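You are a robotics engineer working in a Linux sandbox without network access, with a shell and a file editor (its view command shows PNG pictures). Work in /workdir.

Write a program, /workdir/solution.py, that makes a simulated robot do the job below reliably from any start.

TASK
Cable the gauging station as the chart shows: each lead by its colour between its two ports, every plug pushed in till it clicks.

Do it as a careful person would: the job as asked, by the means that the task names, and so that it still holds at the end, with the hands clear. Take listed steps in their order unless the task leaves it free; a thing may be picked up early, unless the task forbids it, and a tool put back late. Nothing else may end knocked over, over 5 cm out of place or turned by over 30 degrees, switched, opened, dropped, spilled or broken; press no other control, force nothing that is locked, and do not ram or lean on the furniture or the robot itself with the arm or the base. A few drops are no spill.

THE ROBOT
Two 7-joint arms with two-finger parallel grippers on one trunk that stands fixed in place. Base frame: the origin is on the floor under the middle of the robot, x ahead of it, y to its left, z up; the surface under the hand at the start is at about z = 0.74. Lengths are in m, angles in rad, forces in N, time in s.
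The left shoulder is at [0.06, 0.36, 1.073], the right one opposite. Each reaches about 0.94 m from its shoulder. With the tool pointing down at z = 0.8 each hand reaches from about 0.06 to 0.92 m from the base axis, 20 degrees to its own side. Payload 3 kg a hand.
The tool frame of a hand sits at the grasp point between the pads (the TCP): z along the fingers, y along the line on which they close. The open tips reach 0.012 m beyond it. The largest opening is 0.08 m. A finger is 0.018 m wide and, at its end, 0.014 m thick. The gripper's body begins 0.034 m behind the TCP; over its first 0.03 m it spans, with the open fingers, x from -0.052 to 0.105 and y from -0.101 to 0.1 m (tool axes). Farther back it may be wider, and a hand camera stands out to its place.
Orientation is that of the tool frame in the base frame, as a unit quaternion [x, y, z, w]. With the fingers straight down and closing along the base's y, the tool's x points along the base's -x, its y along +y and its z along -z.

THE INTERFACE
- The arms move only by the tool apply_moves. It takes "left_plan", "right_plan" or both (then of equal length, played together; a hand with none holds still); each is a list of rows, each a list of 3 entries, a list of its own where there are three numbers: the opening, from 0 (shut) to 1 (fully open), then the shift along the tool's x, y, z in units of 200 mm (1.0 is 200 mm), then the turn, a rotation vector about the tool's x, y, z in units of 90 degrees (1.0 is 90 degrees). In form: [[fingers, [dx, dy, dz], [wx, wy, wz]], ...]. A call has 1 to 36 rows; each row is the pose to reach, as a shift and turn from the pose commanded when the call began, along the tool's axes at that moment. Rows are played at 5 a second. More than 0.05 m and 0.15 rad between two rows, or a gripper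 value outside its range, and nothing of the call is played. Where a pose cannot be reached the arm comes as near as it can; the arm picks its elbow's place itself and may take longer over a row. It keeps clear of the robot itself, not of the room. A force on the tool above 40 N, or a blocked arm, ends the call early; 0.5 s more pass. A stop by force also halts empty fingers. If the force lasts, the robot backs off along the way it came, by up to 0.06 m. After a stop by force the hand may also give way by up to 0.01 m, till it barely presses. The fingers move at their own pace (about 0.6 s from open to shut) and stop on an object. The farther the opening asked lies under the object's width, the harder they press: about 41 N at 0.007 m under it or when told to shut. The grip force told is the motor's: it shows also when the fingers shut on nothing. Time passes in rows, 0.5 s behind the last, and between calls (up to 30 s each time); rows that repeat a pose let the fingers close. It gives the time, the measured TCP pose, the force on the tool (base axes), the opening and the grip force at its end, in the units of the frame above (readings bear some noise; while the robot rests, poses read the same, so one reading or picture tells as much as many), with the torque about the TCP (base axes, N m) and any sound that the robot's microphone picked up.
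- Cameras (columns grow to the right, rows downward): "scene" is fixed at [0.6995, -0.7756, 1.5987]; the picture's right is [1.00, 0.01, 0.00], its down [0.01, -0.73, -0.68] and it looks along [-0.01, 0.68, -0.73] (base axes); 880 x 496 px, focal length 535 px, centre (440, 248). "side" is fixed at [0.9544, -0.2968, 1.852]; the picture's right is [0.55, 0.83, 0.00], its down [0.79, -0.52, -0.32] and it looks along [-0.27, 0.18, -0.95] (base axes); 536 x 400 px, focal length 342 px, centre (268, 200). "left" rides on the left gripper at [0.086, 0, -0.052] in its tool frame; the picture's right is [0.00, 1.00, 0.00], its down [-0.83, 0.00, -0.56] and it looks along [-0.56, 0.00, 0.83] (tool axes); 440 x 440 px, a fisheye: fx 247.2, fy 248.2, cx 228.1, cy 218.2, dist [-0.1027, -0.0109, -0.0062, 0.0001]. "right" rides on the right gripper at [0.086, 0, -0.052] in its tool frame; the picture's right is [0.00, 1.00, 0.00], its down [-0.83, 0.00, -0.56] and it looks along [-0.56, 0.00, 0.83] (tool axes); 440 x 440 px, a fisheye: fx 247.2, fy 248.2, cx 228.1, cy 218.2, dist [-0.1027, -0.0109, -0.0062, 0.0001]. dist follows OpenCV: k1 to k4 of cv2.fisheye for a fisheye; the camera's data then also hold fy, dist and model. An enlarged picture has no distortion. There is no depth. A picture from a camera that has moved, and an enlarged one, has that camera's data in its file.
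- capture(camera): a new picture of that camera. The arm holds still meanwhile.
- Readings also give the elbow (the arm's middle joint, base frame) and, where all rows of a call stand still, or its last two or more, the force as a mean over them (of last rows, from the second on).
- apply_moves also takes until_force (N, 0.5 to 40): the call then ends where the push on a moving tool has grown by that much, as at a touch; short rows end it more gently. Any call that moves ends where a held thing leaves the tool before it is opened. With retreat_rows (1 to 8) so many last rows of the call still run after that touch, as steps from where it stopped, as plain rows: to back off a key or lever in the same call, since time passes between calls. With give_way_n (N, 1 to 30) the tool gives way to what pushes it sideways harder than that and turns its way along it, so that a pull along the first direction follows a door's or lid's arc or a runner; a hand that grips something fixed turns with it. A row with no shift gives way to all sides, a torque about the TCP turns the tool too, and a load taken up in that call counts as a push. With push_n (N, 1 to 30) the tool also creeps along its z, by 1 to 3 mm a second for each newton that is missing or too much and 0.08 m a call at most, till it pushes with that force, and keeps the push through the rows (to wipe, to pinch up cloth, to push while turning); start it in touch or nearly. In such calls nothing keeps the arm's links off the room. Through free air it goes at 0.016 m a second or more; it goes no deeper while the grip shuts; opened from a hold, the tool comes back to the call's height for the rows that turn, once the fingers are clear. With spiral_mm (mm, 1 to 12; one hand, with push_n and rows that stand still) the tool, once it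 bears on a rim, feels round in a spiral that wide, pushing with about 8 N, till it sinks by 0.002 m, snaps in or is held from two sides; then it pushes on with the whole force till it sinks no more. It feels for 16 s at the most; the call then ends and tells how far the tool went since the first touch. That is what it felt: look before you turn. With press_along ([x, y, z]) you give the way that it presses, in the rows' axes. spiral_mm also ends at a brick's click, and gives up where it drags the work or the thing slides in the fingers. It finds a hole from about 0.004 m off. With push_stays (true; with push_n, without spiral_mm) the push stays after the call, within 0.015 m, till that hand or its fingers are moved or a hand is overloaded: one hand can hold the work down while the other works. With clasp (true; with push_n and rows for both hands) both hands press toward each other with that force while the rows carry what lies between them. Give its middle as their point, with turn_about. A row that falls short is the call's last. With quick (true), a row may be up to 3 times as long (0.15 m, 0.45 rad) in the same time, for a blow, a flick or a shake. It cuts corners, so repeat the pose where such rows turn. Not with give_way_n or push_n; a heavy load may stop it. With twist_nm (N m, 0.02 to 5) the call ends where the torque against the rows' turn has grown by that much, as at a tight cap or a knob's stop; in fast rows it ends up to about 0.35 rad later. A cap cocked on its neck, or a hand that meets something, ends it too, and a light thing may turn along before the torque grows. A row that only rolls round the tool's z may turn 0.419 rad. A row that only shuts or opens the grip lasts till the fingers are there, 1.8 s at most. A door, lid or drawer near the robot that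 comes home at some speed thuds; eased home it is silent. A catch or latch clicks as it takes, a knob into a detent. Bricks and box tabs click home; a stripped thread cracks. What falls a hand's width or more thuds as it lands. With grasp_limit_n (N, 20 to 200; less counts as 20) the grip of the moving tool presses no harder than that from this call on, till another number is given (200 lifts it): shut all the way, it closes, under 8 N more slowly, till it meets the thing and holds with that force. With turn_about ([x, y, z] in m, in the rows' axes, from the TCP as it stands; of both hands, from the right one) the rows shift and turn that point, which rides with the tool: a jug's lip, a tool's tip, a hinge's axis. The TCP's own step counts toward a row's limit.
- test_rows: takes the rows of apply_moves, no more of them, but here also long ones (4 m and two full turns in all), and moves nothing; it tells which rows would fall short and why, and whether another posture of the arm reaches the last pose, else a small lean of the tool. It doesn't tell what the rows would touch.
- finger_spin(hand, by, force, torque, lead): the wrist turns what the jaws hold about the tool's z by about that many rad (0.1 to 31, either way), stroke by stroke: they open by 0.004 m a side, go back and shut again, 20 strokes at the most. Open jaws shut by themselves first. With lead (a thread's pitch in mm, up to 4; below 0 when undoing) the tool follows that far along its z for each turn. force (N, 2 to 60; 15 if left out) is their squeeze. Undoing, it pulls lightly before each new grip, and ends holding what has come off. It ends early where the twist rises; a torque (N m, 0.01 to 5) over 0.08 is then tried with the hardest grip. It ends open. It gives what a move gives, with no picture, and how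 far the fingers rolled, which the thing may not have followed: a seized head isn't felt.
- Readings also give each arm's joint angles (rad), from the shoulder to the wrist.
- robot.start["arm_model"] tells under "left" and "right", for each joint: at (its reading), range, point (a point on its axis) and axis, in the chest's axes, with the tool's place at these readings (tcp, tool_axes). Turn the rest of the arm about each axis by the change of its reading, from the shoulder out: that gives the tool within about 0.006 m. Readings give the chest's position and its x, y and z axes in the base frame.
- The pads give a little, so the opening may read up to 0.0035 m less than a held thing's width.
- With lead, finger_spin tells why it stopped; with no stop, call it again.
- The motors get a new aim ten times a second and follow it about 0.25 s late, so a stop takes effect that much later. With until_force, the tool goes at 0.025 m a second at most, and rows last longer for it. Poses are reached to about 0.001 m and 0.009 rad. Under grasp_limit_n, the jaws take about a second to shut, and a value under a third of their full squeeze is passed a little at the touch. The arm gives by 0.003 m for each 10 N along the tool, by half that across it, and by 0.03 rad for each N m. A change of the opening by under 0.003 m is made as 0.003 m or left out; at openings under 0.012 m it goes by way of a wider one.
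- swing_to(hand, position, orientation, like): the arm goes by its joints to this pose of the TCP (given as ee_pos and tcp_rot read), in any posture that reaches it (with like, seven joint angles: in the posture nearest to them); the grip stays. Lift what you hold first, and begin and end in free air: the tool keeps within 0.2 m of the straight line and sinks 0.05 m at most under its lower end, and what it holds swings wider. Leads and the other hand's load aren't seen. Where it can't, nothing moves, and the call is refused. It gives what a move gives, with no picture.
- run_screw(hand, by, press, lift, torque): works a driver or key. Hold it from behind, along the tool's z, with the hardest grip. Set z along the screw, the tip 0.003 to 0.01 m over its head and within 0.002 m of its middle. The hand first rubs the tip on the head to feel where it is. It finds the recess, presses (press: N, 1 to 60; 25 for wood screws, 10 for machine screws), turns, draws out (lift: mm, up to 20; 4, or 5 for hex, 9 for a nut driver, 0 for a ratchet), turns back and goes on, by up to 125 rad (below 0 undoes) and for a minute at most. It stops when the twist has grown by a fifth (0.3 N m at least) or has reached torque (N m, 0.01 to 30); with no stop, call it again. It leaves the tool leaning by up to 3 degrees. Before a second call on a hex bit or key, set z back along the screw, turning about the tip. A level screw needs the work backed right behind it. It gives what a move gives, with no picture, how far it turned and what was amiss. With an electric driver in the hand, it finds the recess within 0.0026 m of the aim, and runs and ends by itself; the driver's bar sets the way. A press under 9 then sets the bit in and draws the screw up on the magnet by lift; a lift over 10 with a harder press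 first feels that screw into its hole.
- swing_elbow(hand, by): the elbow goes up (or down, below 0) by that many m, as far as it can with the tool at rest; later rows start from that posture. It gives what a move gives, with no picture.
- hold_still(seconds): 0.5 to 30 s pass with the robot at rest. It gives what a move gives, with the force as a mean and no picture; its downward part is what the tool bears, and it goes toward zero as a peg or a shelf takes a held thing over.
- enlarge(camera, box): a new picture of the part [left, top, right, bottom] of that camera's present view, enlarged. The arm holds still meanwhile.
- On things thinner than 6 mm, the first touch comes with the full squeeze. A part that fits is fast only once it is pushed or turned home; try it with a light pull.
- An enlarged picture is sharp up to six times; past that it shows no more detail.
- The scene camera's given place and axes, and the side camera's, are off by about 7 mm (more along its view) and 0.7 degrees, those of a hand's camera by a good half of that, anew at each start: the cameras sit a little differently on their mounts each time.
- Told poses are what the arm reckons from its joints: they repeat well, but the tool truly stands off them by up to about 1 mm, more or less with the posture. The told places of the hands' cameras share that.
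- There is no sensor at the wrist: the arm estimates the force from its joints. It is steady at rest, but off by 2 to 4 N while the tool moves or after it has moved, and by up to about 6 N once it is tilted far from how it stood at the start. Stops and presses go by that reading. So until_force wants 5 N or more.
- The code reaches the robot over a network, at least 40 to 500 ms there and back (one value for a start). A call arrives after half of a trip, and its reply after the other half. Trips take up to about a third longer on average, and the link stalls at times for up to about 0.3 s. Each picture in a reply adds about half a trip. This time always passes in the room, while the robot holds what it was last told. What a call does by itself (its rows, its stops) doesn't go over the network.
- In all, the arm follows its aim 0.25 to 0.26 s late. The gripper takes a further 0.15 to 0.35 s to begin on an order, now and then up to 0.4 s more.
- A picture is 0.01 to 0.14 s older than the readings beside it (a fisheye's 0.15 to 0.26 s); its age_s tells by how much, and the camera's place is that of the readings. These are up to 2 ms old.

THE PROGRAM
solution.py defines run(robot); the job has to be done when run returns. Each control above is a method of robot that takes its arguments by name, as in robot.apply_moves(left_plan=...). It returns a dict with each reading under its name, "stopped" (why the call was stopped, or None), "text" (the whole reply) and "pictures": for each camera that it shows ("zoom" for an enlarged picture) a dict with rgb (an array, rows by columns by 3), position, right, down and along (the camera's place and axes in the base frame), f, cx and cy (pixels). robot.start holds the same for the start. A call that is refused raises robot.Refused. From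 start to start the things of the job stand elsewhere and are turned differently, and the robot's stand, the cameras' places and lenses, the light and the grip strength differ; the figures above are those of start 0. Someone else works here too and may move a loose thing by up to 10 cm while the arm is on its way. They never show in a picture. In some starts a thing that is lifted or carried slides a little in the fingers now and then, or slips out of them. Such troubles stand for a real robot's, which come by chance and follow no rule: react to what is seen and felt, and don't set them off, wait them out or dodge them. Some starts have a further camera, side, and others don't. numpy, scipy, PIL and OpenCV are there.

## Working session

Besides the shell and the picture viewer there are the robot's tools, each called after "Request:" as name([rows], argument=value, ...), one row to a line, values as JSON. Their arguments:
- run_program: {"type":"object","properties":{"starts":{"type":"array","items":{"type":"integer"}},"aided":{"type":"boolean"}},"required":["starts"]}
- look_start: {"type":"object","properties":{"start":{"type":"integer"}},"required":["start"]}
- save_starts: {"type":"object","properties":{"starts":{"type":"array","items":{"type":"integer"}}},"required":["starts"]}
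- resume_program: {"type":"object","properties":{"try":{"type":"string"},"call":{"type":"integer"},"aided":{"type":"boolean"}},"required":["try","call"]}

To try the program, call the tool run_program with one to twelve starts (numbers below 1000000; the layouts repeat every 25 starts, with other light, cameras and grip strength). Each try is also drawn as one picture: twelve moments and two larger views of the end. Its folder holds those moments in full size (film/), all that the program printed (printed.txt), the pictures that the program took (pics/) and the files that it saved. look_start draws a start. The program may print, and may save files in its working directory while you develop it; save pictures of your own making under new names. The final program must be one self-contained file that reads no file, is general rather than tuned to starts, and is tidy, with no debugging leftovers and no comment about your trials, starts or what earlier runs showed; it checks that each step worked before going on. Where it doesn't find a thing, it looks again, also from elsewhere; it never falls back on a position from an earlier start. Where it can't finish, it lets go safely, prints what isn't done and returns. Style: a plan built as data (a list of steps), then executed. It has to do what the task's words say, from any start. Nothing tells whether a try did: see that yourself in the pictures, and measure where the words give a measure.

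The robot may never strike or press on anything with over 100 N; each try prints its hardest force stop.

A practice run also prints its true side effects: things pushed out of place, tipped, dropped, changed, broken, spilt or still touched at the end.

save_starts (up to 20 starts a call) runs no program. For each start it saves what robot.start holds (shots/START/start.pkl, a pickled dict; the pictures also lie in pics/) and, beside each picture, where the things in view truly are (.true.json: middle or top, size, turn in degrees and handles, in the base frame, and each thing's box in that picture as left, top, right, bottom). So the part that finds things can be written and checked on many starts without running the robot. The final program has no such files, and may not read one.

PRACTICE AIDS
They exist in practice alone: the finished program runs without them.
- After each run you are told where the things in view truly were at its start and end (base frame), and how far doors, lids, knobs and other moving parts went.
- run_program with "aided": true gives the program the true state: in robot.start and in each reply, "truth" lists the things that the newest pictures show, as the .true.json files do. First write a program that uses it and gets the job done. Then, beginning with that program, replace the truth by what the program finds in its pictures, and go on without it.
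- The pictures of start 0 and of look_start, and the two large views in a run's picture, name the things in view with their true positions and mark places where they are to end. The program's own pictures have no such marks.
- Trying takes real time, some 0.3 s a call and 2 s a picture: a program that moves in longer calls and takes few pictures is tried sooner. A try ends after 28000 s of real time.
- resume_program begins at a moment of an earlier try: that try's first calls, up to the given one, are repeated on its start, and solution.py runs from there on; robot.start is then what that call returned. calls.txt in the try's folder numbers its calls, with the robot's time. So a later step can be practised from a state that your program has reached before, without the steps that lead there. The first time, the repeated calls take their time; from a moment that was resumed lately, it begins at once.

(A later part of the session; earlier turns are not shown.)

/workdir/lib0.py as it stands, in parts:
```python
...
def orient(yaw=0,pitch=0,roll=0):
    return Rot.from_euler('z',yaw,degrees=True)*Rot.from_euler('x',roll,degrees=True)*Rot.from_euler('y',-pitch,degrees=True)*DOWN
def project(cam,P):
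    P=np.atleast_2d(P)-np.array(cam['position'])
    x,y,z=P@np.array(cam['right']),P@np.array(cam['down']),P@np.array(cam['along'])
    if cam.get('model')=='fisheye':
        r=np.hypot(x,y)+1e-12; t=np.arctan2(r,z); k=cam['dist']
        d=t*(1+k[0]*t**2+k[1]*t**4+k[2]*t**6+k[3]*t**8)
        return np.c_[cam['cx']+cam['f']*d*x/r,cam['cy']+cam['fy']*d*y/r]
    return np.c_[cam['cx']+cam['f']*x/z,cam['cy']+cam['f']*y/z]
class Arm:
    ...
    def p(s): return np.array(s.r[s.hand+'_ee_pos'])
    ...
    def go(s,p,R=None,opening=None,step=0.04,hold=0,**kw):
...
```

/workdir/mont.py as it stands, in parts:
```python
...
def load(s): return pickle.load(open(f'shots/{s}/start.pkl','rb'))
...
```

```bash
cd /workdir; grep '^0\.' runs/005_start0/printed.txt | sed 's/stopped in.*\(got\|one\) //'; cat > a.py <<'E'
import pickle,cv2,numpy as np
log=pickle.load(open('runs/005_start0/log.pkl','rb'))
ims=[l[2]['rgb'][:,:,::-1] for l in log if l[0]=='G']
for l in log: print(np.linalg.norm(np.array(l[3]['right_ee_pos'])-l[2]['position'])/l[2]['f']*1000)
cv2.imwrite('v/b.png',np.vstack([np.hstack(ims[i:i+2]) for i in range(0,4,2)]))
E
python3 a.py
```

```text
0.2 (0, 0, 0) [0.6198, -0.4801, 0.7522] [0.5, 1.3, 2.0] [0.0, 0.09, 0.14] 0.0163
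0.2 (0, 0, 10) [0.62, -0.4799, 0.7562] [-0.8, -1.1, 2.8] [0.08, 0.09, 0.13] 0.0163
0.2 (0, 0, 20) [0.62, -0.4803, 0.7592] [-0.1, -0.5, 0.5] [0.26, 0.04, -0.04] 0.0163
0.2 (0, 0, -20) [0.6202, -0.4802, 0.7594] [-2.0, 0.1, 2.7] [0.08, -0.29, 0.22] 0.0163
0.2 (0, 0, 30) [0.6194, -0.4803, 0.7616] [0.4, -2.0, 0.2] [0.07, 0.0, 0.12] 0.0163
0.2 (0, 0, -30) [0.6199, -0.4798, 0.762] [-1.4, -2.1, 2.8] [0.26, -0.12, -0.04] 0.0163
0.2 (0, 0, 40) [0.62, -0.4803, 0.7724] [0.3, -2.3, 0.4] [0.26, 0.14, -0.01] 0.0163
0.2 (0, 10, 0) [0.6194, -0.4805, 0.7535] [-0.2, -0.5, 0.6] [0.14, 0.23, 0.09] 0.0163
0.2 (0, 20, 0) [0.6191, -0.4798, 0.7543] [-2.2, -1.1, 2.0] [0.27, -0.06, 0.07] 0.0163
0.2 (0, 30, 0) [0.6204, -0.4802, 0.7545] [-1.8, -1.3, 0.3] [0.04, -0.18, 0.11] 0.0163
0.2 (0, -20, 0) [0.6208, -0.4805, 0.7544] [-0.9, 1.3, 2.7] [-0.18, -0.18, 0.16] 0.0163
0.2 (0, -40, 0) [0.6205, -0.4797, 0.7551] [1.9, -0.8, 2.1] [0.18, 0.01, 0.14] 0.0163
0.4 (0, 0, 0) [0.6198, -0.4798, 0.752] [-1.1, -1.3, 0.0] [0.07, -0.09, 0.29] 0.0323
0.4 (0, 0, 20) [0.62, -0.4793, 0.7616] [-1.9, -0.7, 0.1] [0.07, -0.11, -0.05] 0.0323Traceback (most recent call last):
  File "/workdir/a.py", line 4, in <module>
    for l in log: print(np.linalg.norm(np.array(l[3]['right_ee_pos'])-l[2]['position'])/l[2]['f']*1000)
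                                                ~~~~^^^^^^^^^^^^^^^^
KeyError: 'right_ee_pos'
```

View /workdir/v/b.png

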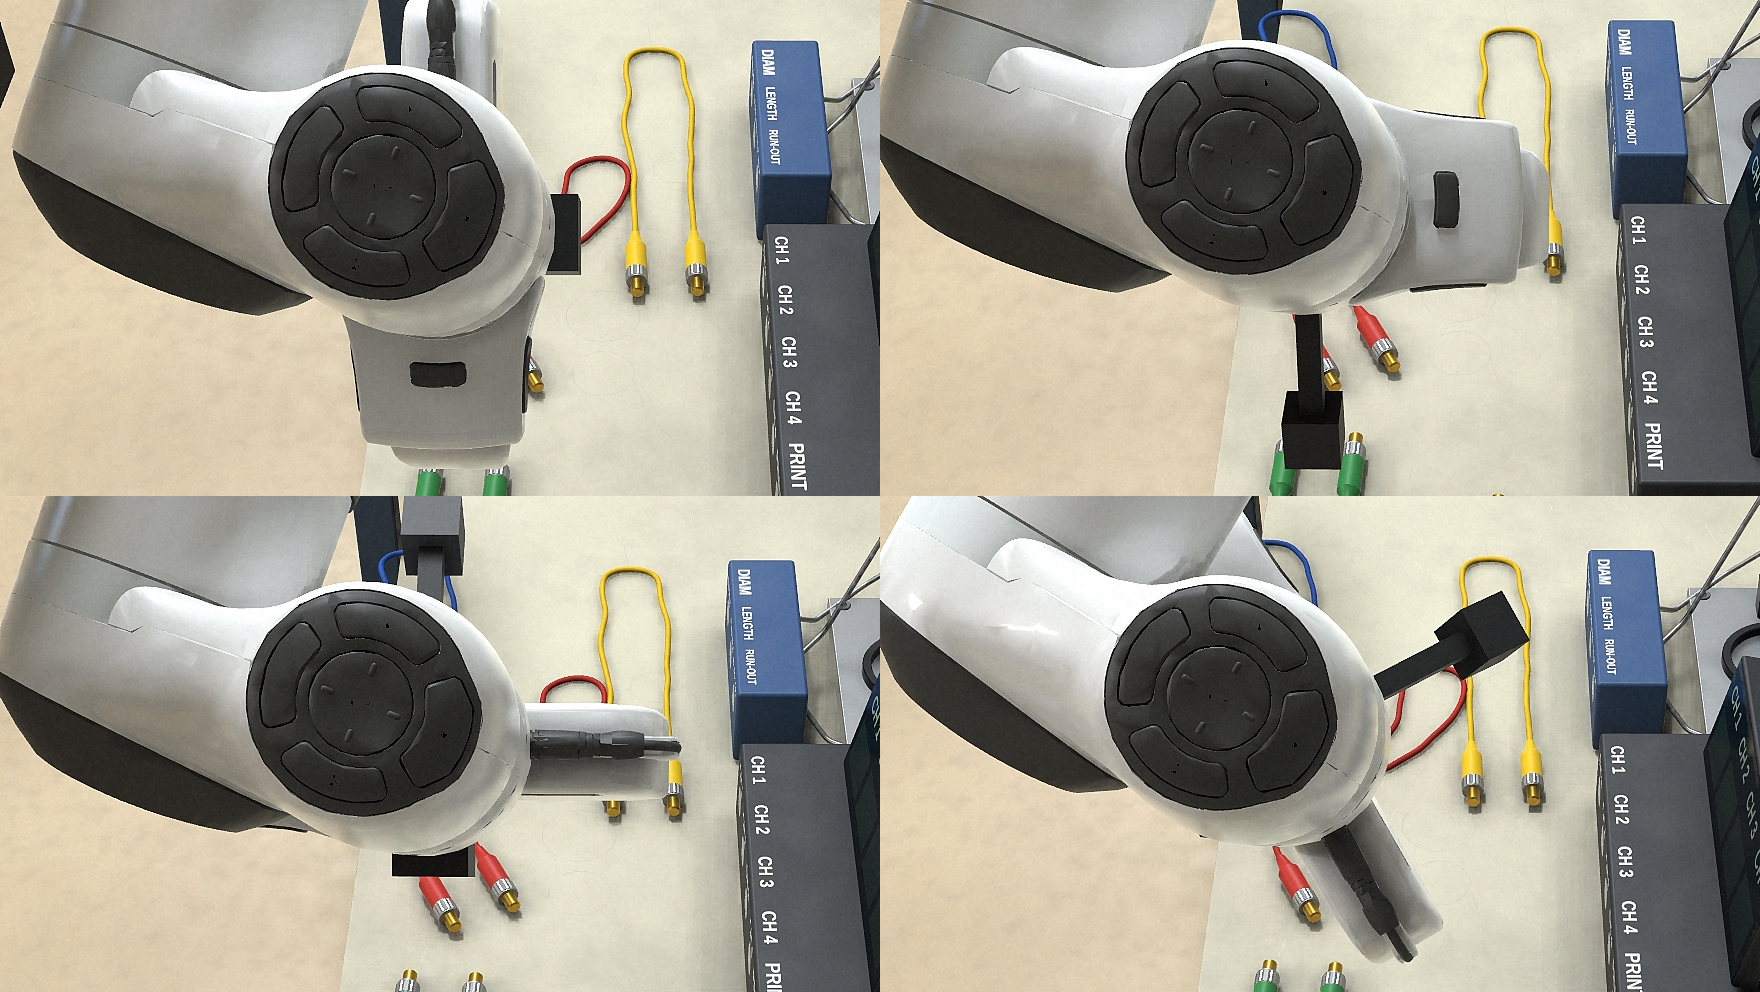

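```bash
cd /workdir; cat > a.py <<'E'
import pickle,cv2,numpy as np
log=pickle.load(open('runs/005_start0/log.pkl','rb'))
print(log[0][3])
ims=[l[2]['rgb'][:,:,::-1] for l in log if l[0]=='G']
for l in log: print(np.linalg.norm(np.array([0.62,-0.2,1.0])-l[2]['position'])/l[2]['f']*1000)
cv2.imwrite('v/b.png',cv2.resize(np.vstack([np.hstack(ims[i:i+2]) for i in range(0,4,2)]),None,fx=0.8,fy=0.8,interpolation=cv2.INTER_AREA))
E
python3 a.py
```

```text
{'stopped': None, 'text': '3.38 times; it has an f, cx and cy of its own', '3.38 times; it has an f, cx and cy of its own': ''}
0.46041193722190155
0.23020596861095077
0.46041193722190155
0.23020596861095077
```

View /workdir/v/b.png

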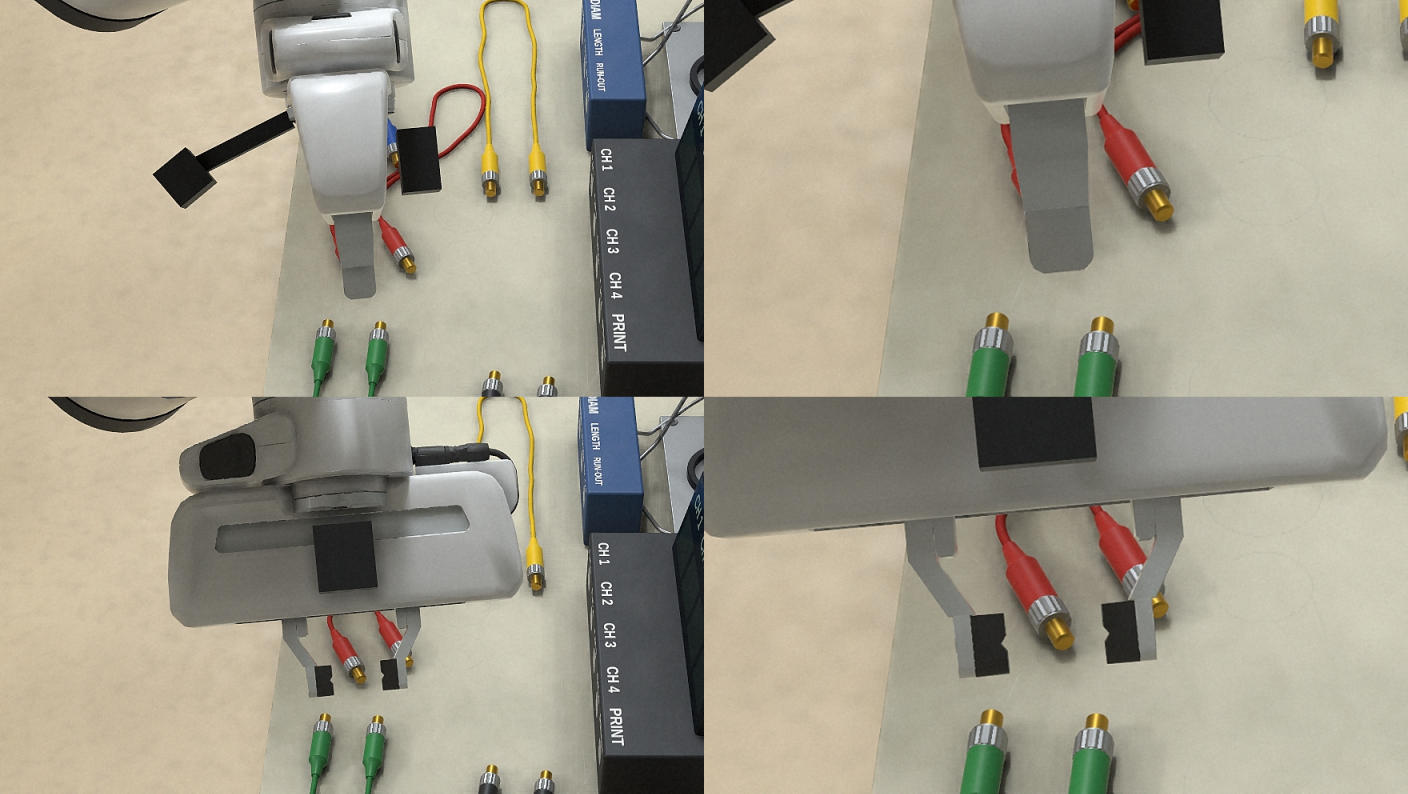

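```bash
cd /workdir; cat > a.py <<'E'
import pickle,cv2,numpy as np
from lib0 import *
cams,P=pickle.load(open('cal0.pkl','rb'))
def rect(c,o,u,v,w,h,s=0.0002):
    gx,gy=np.meshgrid(np.arange(w)*s,np.arange(h)*s)
    uv=project(c,np.array(o)+gx.reshape(-1,1)*np.array(u)+gy.reshape(-1,1)*np.array(v)).reshape(h,w,2).astype(np.float32)
    im=cv2.remap(c['rgb'][:,:,::-1],uv[...,0],uv[...,1],cv2.INTER_CUBIC)
    for k in range(0,w,25): cv2.line(im,(k,0),(k,10 if k%50 else 25),(0,0,255))
    for k in range(0,h,25): cv2.line(im,(0,k),((8 if k%50 else 25),k),(0,0,255))
    cv2.drawMarker(im,(w//2,h//2),(255,0,255),0,12)
    return im
ims=[]
for i,c,yaw in [(0,[0.694,0.174],-91),(2,[0.694,0.174],-91),(4,[0.694,0.174],-91),(16,[0.695,-0.09],80),(15,[0.695,-0.09],80),(19,[0.695,-0.09],80)]:
    a=np.array([np.cos(np.radians(yaw)),np.sin(np.radians(yaw)),0]); b=np.array([a[1],-a[0],0])
    ims.append(rect(cams[i],np.r_[c,0.7475]-0.05*a-0.02*b,a,b,500,200))
cv2.imwrite('v/a.png',np.vstack([np.hstack(ims[:3]),np.hstack(ims[3:])]))
E
python3 a.py
```

```text
(no output)
```

View /workdir/v/a.png

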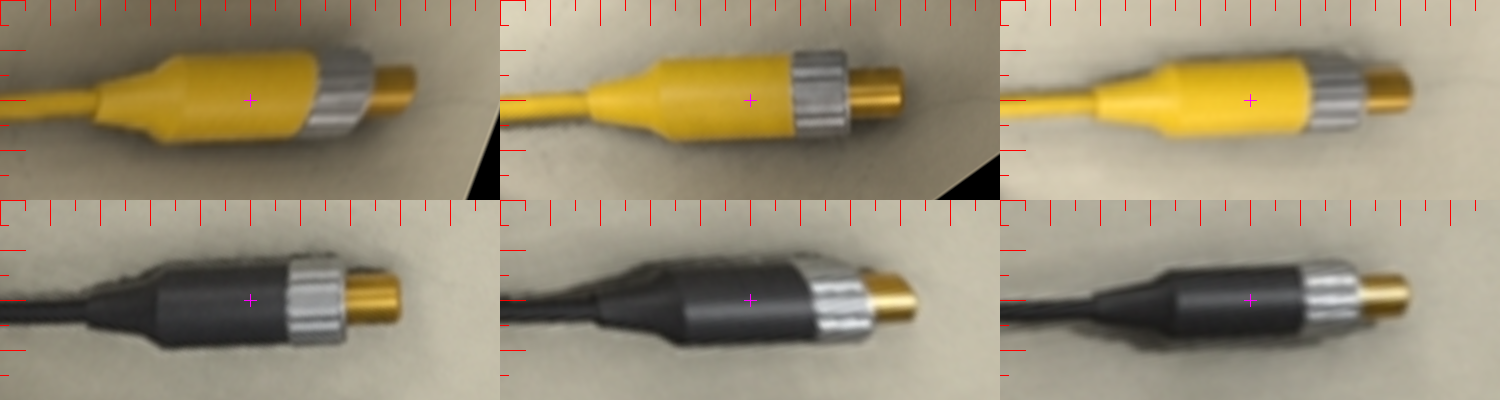

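```bash
cd /workdir; cat lib0.py > solution.py; cat >> solution.py <<'E'
def run(robot):
    L,R=Arm(robot,'left'),Arm(robot,'right')
    log=[]
    def shot(cam,box,tag):
        r=robot.enlarge(camera=cam,box=box) if box else robot.capture(camera=cam)
        log.append((tag,cam,list(r['pictures'].values())[0],R.r))
    def say(t,A=R):
        r=A.r; h=A.hand
        extra=[l for l in r['text'].split('\n') if not l.startswith(('left','right','chest','clock','stops so','stopped in'))]
        print(t,r['clock'],r[h+'_ee_pos'],r[h+'_contact_force'],r[h+'_torque'],r[h+'_opening'],r[h+'_grip_force'],(r['stopped'] or '')[:70],extra)
    sc=robot.start['pictures']['scene']
    def scene():
        u,w=project(sc,R.p+[0.01,0,0])[0]
        shot('scene',[int(u-65),int(w-36),int(u+65),int(w+37)],'S')
    for c,yaw,port,offs in [([0.606,-0.040],85,[0.7803,-0.0182,0.7752],[(0,0.003),(0,0.002),(0,0.001),(0,0)]),([0.564,-0.038],85,[0.7798,-0.175,0.7752],[(0.003,0)])]:
        a=np.array([np.cos(np.radians(yaw)),np.sin(np.radians(yaw)),0])
        g=np.r_[c,0.7535]-0.005*a
        R.go(g+[0,0,0.05],orient(yaw),opening=0.35,hold=1); shot('right',[140,170,320,350],'over')
        R.go(g,step=0.02,hold=1); say('down'); shot('right',[140,170,320,350],'down')
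        R.go(g,opening=0,hold=2); say('shut')
        R.go(g+[0,0,0.05]); say('lift')
        port=np.array(port)
        pre=port+[-0.0355-0.012,0,0.006]
        R.go(pre+[-0.02,0,0.02],orient(0)); R.go(pre,orient(0),hold=1); say('pre');shot('right',[160,200,300,340],'pre'); scene()
        for dy,dz in offs:
            R.go(pre+[0.008,dy,dz],orient(0),hold=1); say('near')
            if dy:
                R.r=robot.apply_moves(right_plan=[[0,[0,0,0],[0,0,0]]]*3,push_n=20,spiral_mm=4,press_along=[-1,0,0]); say('spiral')
            else:
                R.go(pre+[0.03,dy,dz],step=0.001,until_force=20); say(f'push {dz}')
            shot('right',[160,200,300,340],'push')
            if R.p[0]>pre[0]+0.017: break
            R.go(pre,orient(0))
        R.go(R.p+[-0.002,0,0],step=0.0005,until_force=6); say('pull')
        R.go(R.p,opening=0.33,hold=3); say('open');shot('right',[160,200,300,340],'open')
        R.go(R.p+[-0.01,0,0.06]); scene()
        R.go([0.62,-0.05,0.9])
    pickle.dump(log,open('log.pkl','wb'))
E
```

```text
(no output)
```

Request:
run_program(starts=[0])

```text
start 0: the program ran to its end; ended at 67 s after 50 calls; force stops 0; side effects: none; picture: runs/006_start0/film.png
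truly, at the start (base frame, m): red lead middle [0.627, 0.198, 0.743]; red plug middle [0.579, 0.06, 0.747], turned 22.0 degrees; red plug middle [0.617, 0.079, 0.747], turned 24.0 degrees; yellow lead middle [0.711, 0.324, 0.743]; yellow plug middle [0.694, 0.174, 0.747], turned -1.0 degrees; yellow plug middle [0.736, 0.175, 0.747], turned -1.0 degrees; blue lead middle [0.551, 0.351, 0.743]; blue plug middle [0.565, 0.2, 0.747], turned 11.0 degrees; blue plug middle [0.606, 0.21, 0.747], turned 9.0 degrees; green lead middle [0.579, -0.189, 0.743]; green plug middle [0.564, -0.038, 0.747], turned -5.0 degrees; green plug middle [0.606, -0.04, 0.747], turned -5.0 degrees; black lead middle [0.696, -0.242, 0.743]; black plug middle [0.695, -0.09, 0.747], turned -10.0 degrees; black plug middle [0.737, -0.096, 0.747], turned -10.0 degrees
truly, at the end (base frame, m): red lead middle [0.627, 0.198, 0.743]; red plug middle [0.579, 0.06, 0.747], turned 22.0 degrees; red plug middle [0.617, 0.079, 0.747], turned 24.0 degrees; yellow lead middle [0.711, 0.324, 0.743]; yellow plug middle [0.694, 0.174, 0.747], turned -1.0 degrees; yellow plug middle [0.736, 0.175, 0.747], turned -1.0 degrees; blue lead middle [0.551, 0.351, 0.743]; blue plug middle [0.565, 0.2, 0.747], turned 11.0 degrees; blue plug middle [0.606, 0.21, 0.747], turned 9.0 degrees; green lead middle [0.628, -0.096, 0.757]; green plug middle [0.76, -0.175, 0.775], turned -7.0 degrees; green plug middle [0.76, -0.018, 0.774], turned -33.0 degrees; black lead middle [0.697, -0.242, 0.743]; black plug middle [0.695, -0.09, 0.747], turned -10.0 degrees; black plug middle [0.737, -0.096, 0.747], turned -10.0 degrees
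01] 0.0281 0.2  []
shut 6.7 [0.6058, -0.0452, 0.7535] [0.2, -1.1, -0.5] [0.3, 0.22, 0.0] 0.0137 40.9  []
lift 7.8 [0.6056, -0.0449, 0.803] [-0.7, -0.7, -1.0] [0.16, -0.02, 0.0] 0.0137 40.6  []
pre 12.0 [0.7321, -0.0187, 0.7812] [-1.9, -1.8, -1.4] [0.26, -0.03, -0.02] 0.0141 40.7  []
near 13.4 [0.7412, -0.0183, 0.7845] [-2.0, -1.7, 0.5] [0.1, -0.19, -0.07] 0.0137 40.6  []
push 0.003 16.1 [0.7439, -0.0173, 0.7834] [0.5, 0.2, 0.6] [0.03, 0.12, 0.09] 0.0137 40.9 stopped in row 10 (right hand): the force on the tool changed by as mu []
near 18.1 [0.741, -0.0183, 0.7833] [-1.0, -1.3, 0.0] [0.09, -0.06, 0.1] 0.0137 41.0  []
push 0.002 20.7 [0.7439, -0.0171, 0.7834] [-1.6, 0.7, -1.1] [-0.12, 0.14, 0.0] 0.0137 41.1 stopped in row 10 (right hand): the force on the tool changed by as mu []
near 22.8 [0.7398, -0.0178, 0.7831] [-2.2, -1.6, 1.6] [0.21, -0.14, -0.11] 0.0137 41.3  []
push 0.001 25.8 [0.7441, -0.0172, 0.7825] [-0.9, -1.6, 0.2] [0.34, 0.07, 0.11] 0.0137 41.3 stopped in row 12 (right hand): the force on the tool changed by as mu []
near 27.8 [0.7413, -0.0186, 0.7813] [-0.1, -1.3, -0.2] [0.46, 0.06, -0.01] 0.0137 41.2  []
push 0 32.6 [0.755, -0.018, 0.7807] [-3.4, -0.9, -0.9] [-0.07, -0.18, -0.1] 0.0137 40.8 stopped in row 21 (right hand): the force on the tool changed by as mu ['heard: snap']
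pull 34.3 [0.755, -0.0181, 0.7806] [-0.9, 0.5, -2.9] [-0.11, -0.12, -0.04] 0.0137 40.7 stopped in row 4 (right hand): the force on the tool changed by as muc []
open 35.9 [0.755, -0.0183, 0.7814] [-1.4, -0.6, 0.3] [0.08, -0.14, -0.09] 0.027 0.1  []
down 43.7 [0.5638, -0.0429, 0.7529] [0.2, -0.3, 3.0] [-0.01, 0.31, -0.04] 0.027 0.1  []
shut 45.6 [0.564, -0.0428, 0.7541] [-0.1, -1.3, 2.9] [0.18, 0.23, -0.11] 0.0137 41.1  []
lift 46.6 [0.5634, -0.0432, 0.8027] [-0.8, 0.4, 1.2] [0.22, -0.09, -0.17] 0.0137 41.3  []
pre 50.7 [0.7315, -0.1755, 0.78] [-0.9, 0.2, 0.1] [-0.02, 0.12, -0.04] 0.0137 41.3  []
near 52.1 [0.7399, -0.1721, 0.7824] [-2.4, -3.5, -0.2] [0.43, 0.09, -0.25] 0.0137 41.2  []
spiral 59.6 [0.7508, -0.1755, 0.7816] [-4.0, -1.5, 1.6] [0.13, -0.26, 0.1] 0.0137 40.7 stopped in row 3 (right hand): it sank and bears again, or is held fro ['the right tool went since the first touch: [0.011, -0.0035, -0.0008]', 'heard: snap']
pull 61.7 [0.7508, -0.1755, 0.7817] [-2.7, -1.6, 2.0] [0.14, -0.27, 0.09] 0.0137 41.2 stopped in row 5 (right hand): the force on the tool changed by as muc []
open 63.5 [0.7508, -0.1755, 0.7816] [-2.4, -1.9, 1.6] [0.13, -0.23, 0.09] 0.027 0.1  []
```

```bash
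cd /workdir; cat > showlog.py <<'E'
import pickle,cv2,numpy as np,sys
log=pickle.load(open(sys.argv[1]+'/log.pkl','rb'))
def grid(ims,cols):
    while len(ims)%cols: ims.append(np.zeros_like(ims[0]))
    return np.vstack([np.hstack(ims[i:i+cols]) for i in range(0,len(ims),cols)])
A=[];B=[]
for k,l in enumerate(log):
    im=l[2]['rgb'][:,:,::-1].copy()
    im=cv2.resize(im,(330,330) if im.shape[0]==im.shape[1] else (495,280),interpolation=cv2.INTER_AREA)
    cv2.putText(im,f'{k} {l[0]}',(3,14),0,0.5,(255,0,255),1)
    (A if im.shape[0]==im.shape[1] else B).append(im)
out=[]
if A: out.append(grid(A,6))
if B: out.append(grid(B,4))
cv2.imwrite('v/a.png',np.vstack(out))
E
python3 showlog.py runs/006_start0
```

```text
(no output)
```

View /workdir/v/a.png

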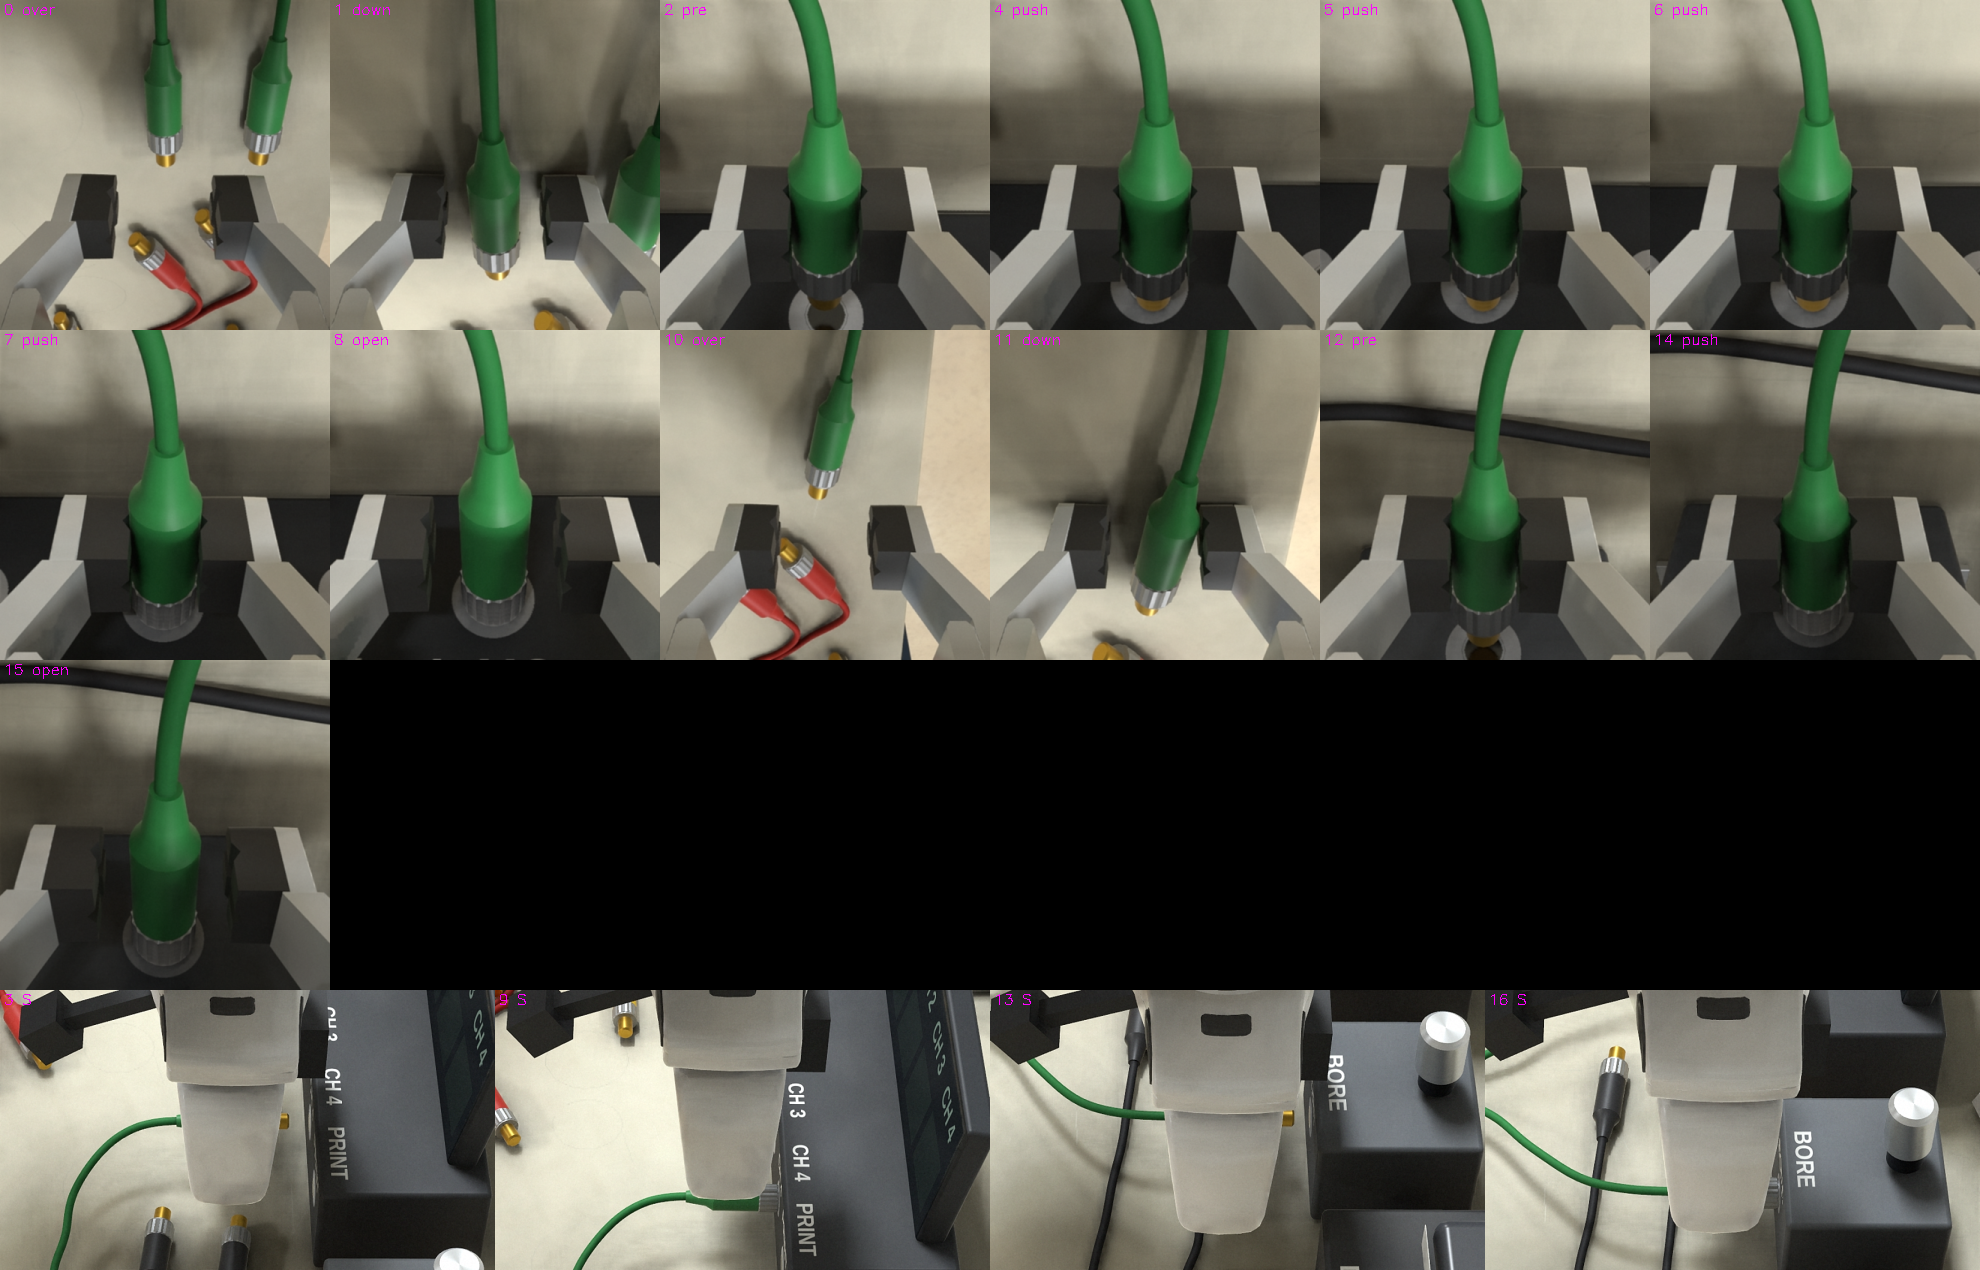

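```bash
cd /workdir; cat lib0.py > solution.py; cat >> solution.py <<'E'
def run(robot):
    L,R=Arm(robot,'left'),Arm(robot,'right')
    log=[]
    def shot(A,box,tag):
        r=robot.enlarge(camera=A.hand,box=box)
        log.append((tag,A.hand,list(r['pictures'].values())[0],A.r))
    def say(t,A):
        r=A.r; h=A.hand
        extra=[l for l in r['text'].split('\n') if l.startswith(('heard','the '))]
        print(t,r[h+'_ee_pos'],r[h+'_contact_force'],r[h+'_opening'],r[h+'_grip_force'],(r['stopped'] or '')[30:70],extra)
    def ori(yaw,lean):
        return orient(yaw,0,lean)
    R.go([0.72,0.02,0.84],orient(90),opening=0.3,hold=1)
    R.go([0.72,0.02,0.775]); R.go([0.72,0.02,0.76],step=0.001,until_force=6); say('body on box',R)
    R.go([0.72,0.02,0.8]); R.go([0.74,0.02,0.79],ori(90,-15)); R.go([0.74,0.02,0.765]);R.go([0.74,0.02,0.75],step=0.001,until_force=6); say('body on box 15',R)
    R.go([0.72,0.02,0.84])
    for A,c,yaw,lean,extra,port in [(R,[0.737,-0.096],80,-16,0,[0.7801,-0.0662,0.7752]),(R,[0.695,-0.09],80,-10,0,[0.7793,-0.2949,0.7752]),(L,[0.736,0.175],-91,20,0,[0.7805,0.1257,0.7752]),(L,[0.694,0.174],-91,24,0,[0.7812,0.2847,0.7750])]:
        if A is L: R.go([0.5,-0.35,1.0],orient())
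        a=np.array([np.cos(np.radians(yaw)),np.sin(np.radians(yaw)),0])
        O=ori(yaw,lean); z=O.apply([0,0,1]); r=np.radians(abs(lean))
        def at(op):
            h=0.012*np.cos(r)+(op/2+0.014)*np.sin(r)+0.0007
            zc=(h-0.0072)/np.cos(r)
            return np.r_[c,0.7472]-0.003*a-zc*z,zc
        g,zc=at(0.024)
        A.go(g-0.06*z,O,opening=0.3,hold=1); shot(A,[140,170,320,350],'over')
        A.go(g,step=0.005,until_force=8); say('down',A); shot(A,[140,180,320,360],'down')
        g,zc=at(0.016); print('zc',zc)
        A.go(g,opening=0,hold=3); say('shut',A)
        A.go(g-0.03*z+[-0.03,0,0]); say('lift',A); shot(A,[160,200,300,340],'lift')
        port=np.array(port)
        pre=port+[-0.0335-0.006,0,zc]
        A.go([0.68,A.p[1],0.81]); A.go(pre+[-0.04,0,0.02],orient(0));shot(A,[160,200,300,340],'carry'); A.go(pre,orient(0),hold=1); say('pre',A)
        A.r=robot.apply_moves(**{A.hand+'_plan':[[0,[0,0,0],[0,0,0]]]*3},push_n=20,spiral_mm=4,press_along=[-1,0,0]); say('spiral',A)
        shot(A,[160,200,300,340],'push')
        A.go(A.p,opening=0.33,hold=3)
        A.go(A.p+[-0.01,0,0.06])
        A.go([0.66,A.p[1],0.9]); shot(A,[110,80,350,320],'after')
    pickle.dump(log,open('log.pkl','wb'))
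E
```

```text
(no output)
```

Request:
run_program(starts=[0])

```text
start 0: the program ran to its end; ended at 161 s after 78 calls; force stops 0; side effects: none; picture: runs/007_start0/film.png
truly, at the start (base frame, m): red lead middle [0.627, 0.198, 0.743]; red plug middle [0.579, 0.06, 0.747], turned 22.0 degrees; red plug middle [0.617, 0.079, 0.747], turned 24.0 degrees; yellow lead middle [0.711, 0.324, 0.743]; yellow plug middle [0.694, 0.174, 0.747], turned -1.0 degrees; yellow plug middle [0.736, 0.175, 0.747], turned -1.0 degrees; blue lead middle [0.551, 0.351, 0.743]; blue plug middle [0.565, 0.2, 0.747], turned 11.0 degrees; blue plug middle [0.606, 0.21, 0.747], turned 9.0 degrees; green lead middle [0.579, -0.189, 0.743]; green plug middle [0.564, -0.038, 0.747], turned -5.0 degrees; green plug middle [0.606, -0.04, 0.747], turned -5.0 degrees; black lead middle [0.696, -0.242, 0.743]; black plug middle [0.695, -0.09, 0.747], turned -10.0 degrees; black plug middle [0.737, -0.096, 0.747], turned -10.0 degrees
truly, at the end (base frame, m): red lead middle [0.627, 0.198, 0.743]; red plug middle [0.579, 0.06, 0.747], turned 22.0 degrees; red plug middle [0.617, 0.079, 0.747], turned 24.0 degrees; yellow lead middle [0.713, 0.324, 0.743]; yellow plug middle [0.698, 0.173, 0.747], turned -2.0 degrees; yellow plug middle [0.735, 0.175, 0.747], turned -4.0 degrees; blue lead middle [0.551, 0.351, 0.743]; blue plug middle [0.565, 0.2, 0.747], turned 11.0 degrees; blue plug middle [0.606, 0.21, 0.747], turned 9.0 degrees; green lead middle [0.575, -0.188, 0.743]; green plug middle [0.564, -0.038, 0.747], turned -5.0 degrees; green plug middle [0.606, -0.04, 0.747], turned -7.0 degrees; black lead middle [0.689, -0.283, 0.746]; black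 plug middle [0.693, -0.12, 0.747], turned 162.0 degrees; black plug middle [0.752, -0.22, 0.748], turned 29.0 degrees
body on box [0.7208, 0.0205, 0.7673] [-1.1, 0.8, 1.1] 0.0243 0.0 : the force on the tool changed by as mu []
body on box 15 [0.7406, 0.0195, 0.7583] [-2.3, -0.6, 2.1] 0.0243 0.0 : the force on the tool changed by as mu []
down [0.7326, -0.0978, 0.7598] [0.4, -0.7, 1.0] 0.0243 0.2  []
zc 0.011546452153593362
shut [0.7336, -0.0986, 0.7588] [-0.5, -0.9, 1.9] 0.0141 41.5  []
lift [0.6952, -0.0971, 0.7858] [-1.9, -1.3, 1.2] 0.0141 41.5  []
pre [0.7402, -0.067, 0.7868] [-0.3, -1.7, -0.8] 0.0141 41.2  []
spiral [0.7578, -0.0663, 0.7863] [-3.3, -3.2, 1.0] 0.0137 41.1  it sank and bears again, or is held fro ['the right tool went since the first touch: [0.0115, 0.0, -0.0011]', 'heard: snap']
down [0.693, -0.0925, 0.7606] [-1.3, 0.2, 4.3] 0.0236 0.2 : the force on the tool changed by as mu []
zc 0.009278920598328886
shut [0.6926, -0.0929, 0.7559] [0.0, -0.9, 3.4] 0.0027 41.1  []
lift [0.6571, -0.093, 0.7856] [-0.2, -0.8, -0.3] 0.0027 40.8  ['heard: pop']
pre [0.7389, -0.2954, 0.7843] [-1.7, -0.9, 1.4] 0.0023 40.6  []
spiral [0.7674, -0.3001, 0.7814] [-8.1, -3.3, 2.7] 0.0023 41.6  ['the right tool went since the first touch: [0.0019, -0.0042, -0.0013]']
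down [0.731, 0.1784, 0.761] [-1.0, 1.8, 2.4] 0.0243 0.2  []
zc 0.013090189632763021
shut [0.7318, 0.1781, 0.763] [-0.8, 1.7, 5.8] 0.011 40.7  []
lift [0.6952, 0.1786, 0.7813] [0.5, -0.6, -0.1] 0.0 29.4 the held thing left the tool; the comman []
pre [0.7411, 0.1262, 0.7886] [-0.4, 0.3, -1.0] 0.0 29.8  []
spiral [0.77, 0.1217, 0.7847] [-7.2, -3.4, 1.7] 0.0 29.2  ['the left tool went since the first touch: [-0.0002, -0.0041, -0.0045]']
down [0.6876, 0.177, 0.7628] [-0.1, -0.8, -0.4] 0.0232 0.0  []
zc 0.01467989526649849
shut [0.6892, 0.1764, 0.7649] [-0.6, 0.1, 7.6] 0.0 32.0  []
lift [0.6452, 0.1785, 0.7833] [-0.1, -0.5, -0.9] 0.0 31.7  []
pre [0.741, 0.2848, 0.7892] [-0.2, -0.2, -0.3] 0.0 31.8  []
spiral [0.7705, 0.2861, 0.7887] [-9.5, 3.1, -2.9] 0.0 31.7  ['the left tool went since the first touch: [0.0, 0.0018, -0.0005]']
```

```bash
cd /workdir; python3 showlog.py runs/007_start0; head -8 runs/007_start0/printed.txt
```

```text
body on box [0.7208, 0.0205, 0.7673] [-1.1, 0.8, 1.1] 0.0243 0.0 : the force on the tool changed by as mu []
body on box 15 [0.7406, 0.0195, 0.7583] [-2.3, -0.6, 2.1] 0.0243 0.0 : the force on the tool changed by as mu []
down [0.7326, -0.0978, 0.7598] [0.4, -0.7, 1.0] 0.0243 0.2  []
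zc 0.011546452153593362
shut [0.7336, -0.0986, 0.7588] [-0.5, -0.9, 1.9] 0.0141 41.5  []
lift [0.6952, -0.0971, 0.7858] [-1.9, -1.3, 1.2] 0.0141 41.5  []
pre [0.7402, -0.067, 0.7868] [-0.3, -1.7, -0.8] 0.0141 41.2  []
spiral [0.7578, -0.0663, 0.7863] [-3.3, -3.2, 1.0] 0.0137 41.1  it sank and bears again, or is held fro ['the right tool went since the first touch: [0.0115, 0.0, -0.0011]', 'heard: snap']
```

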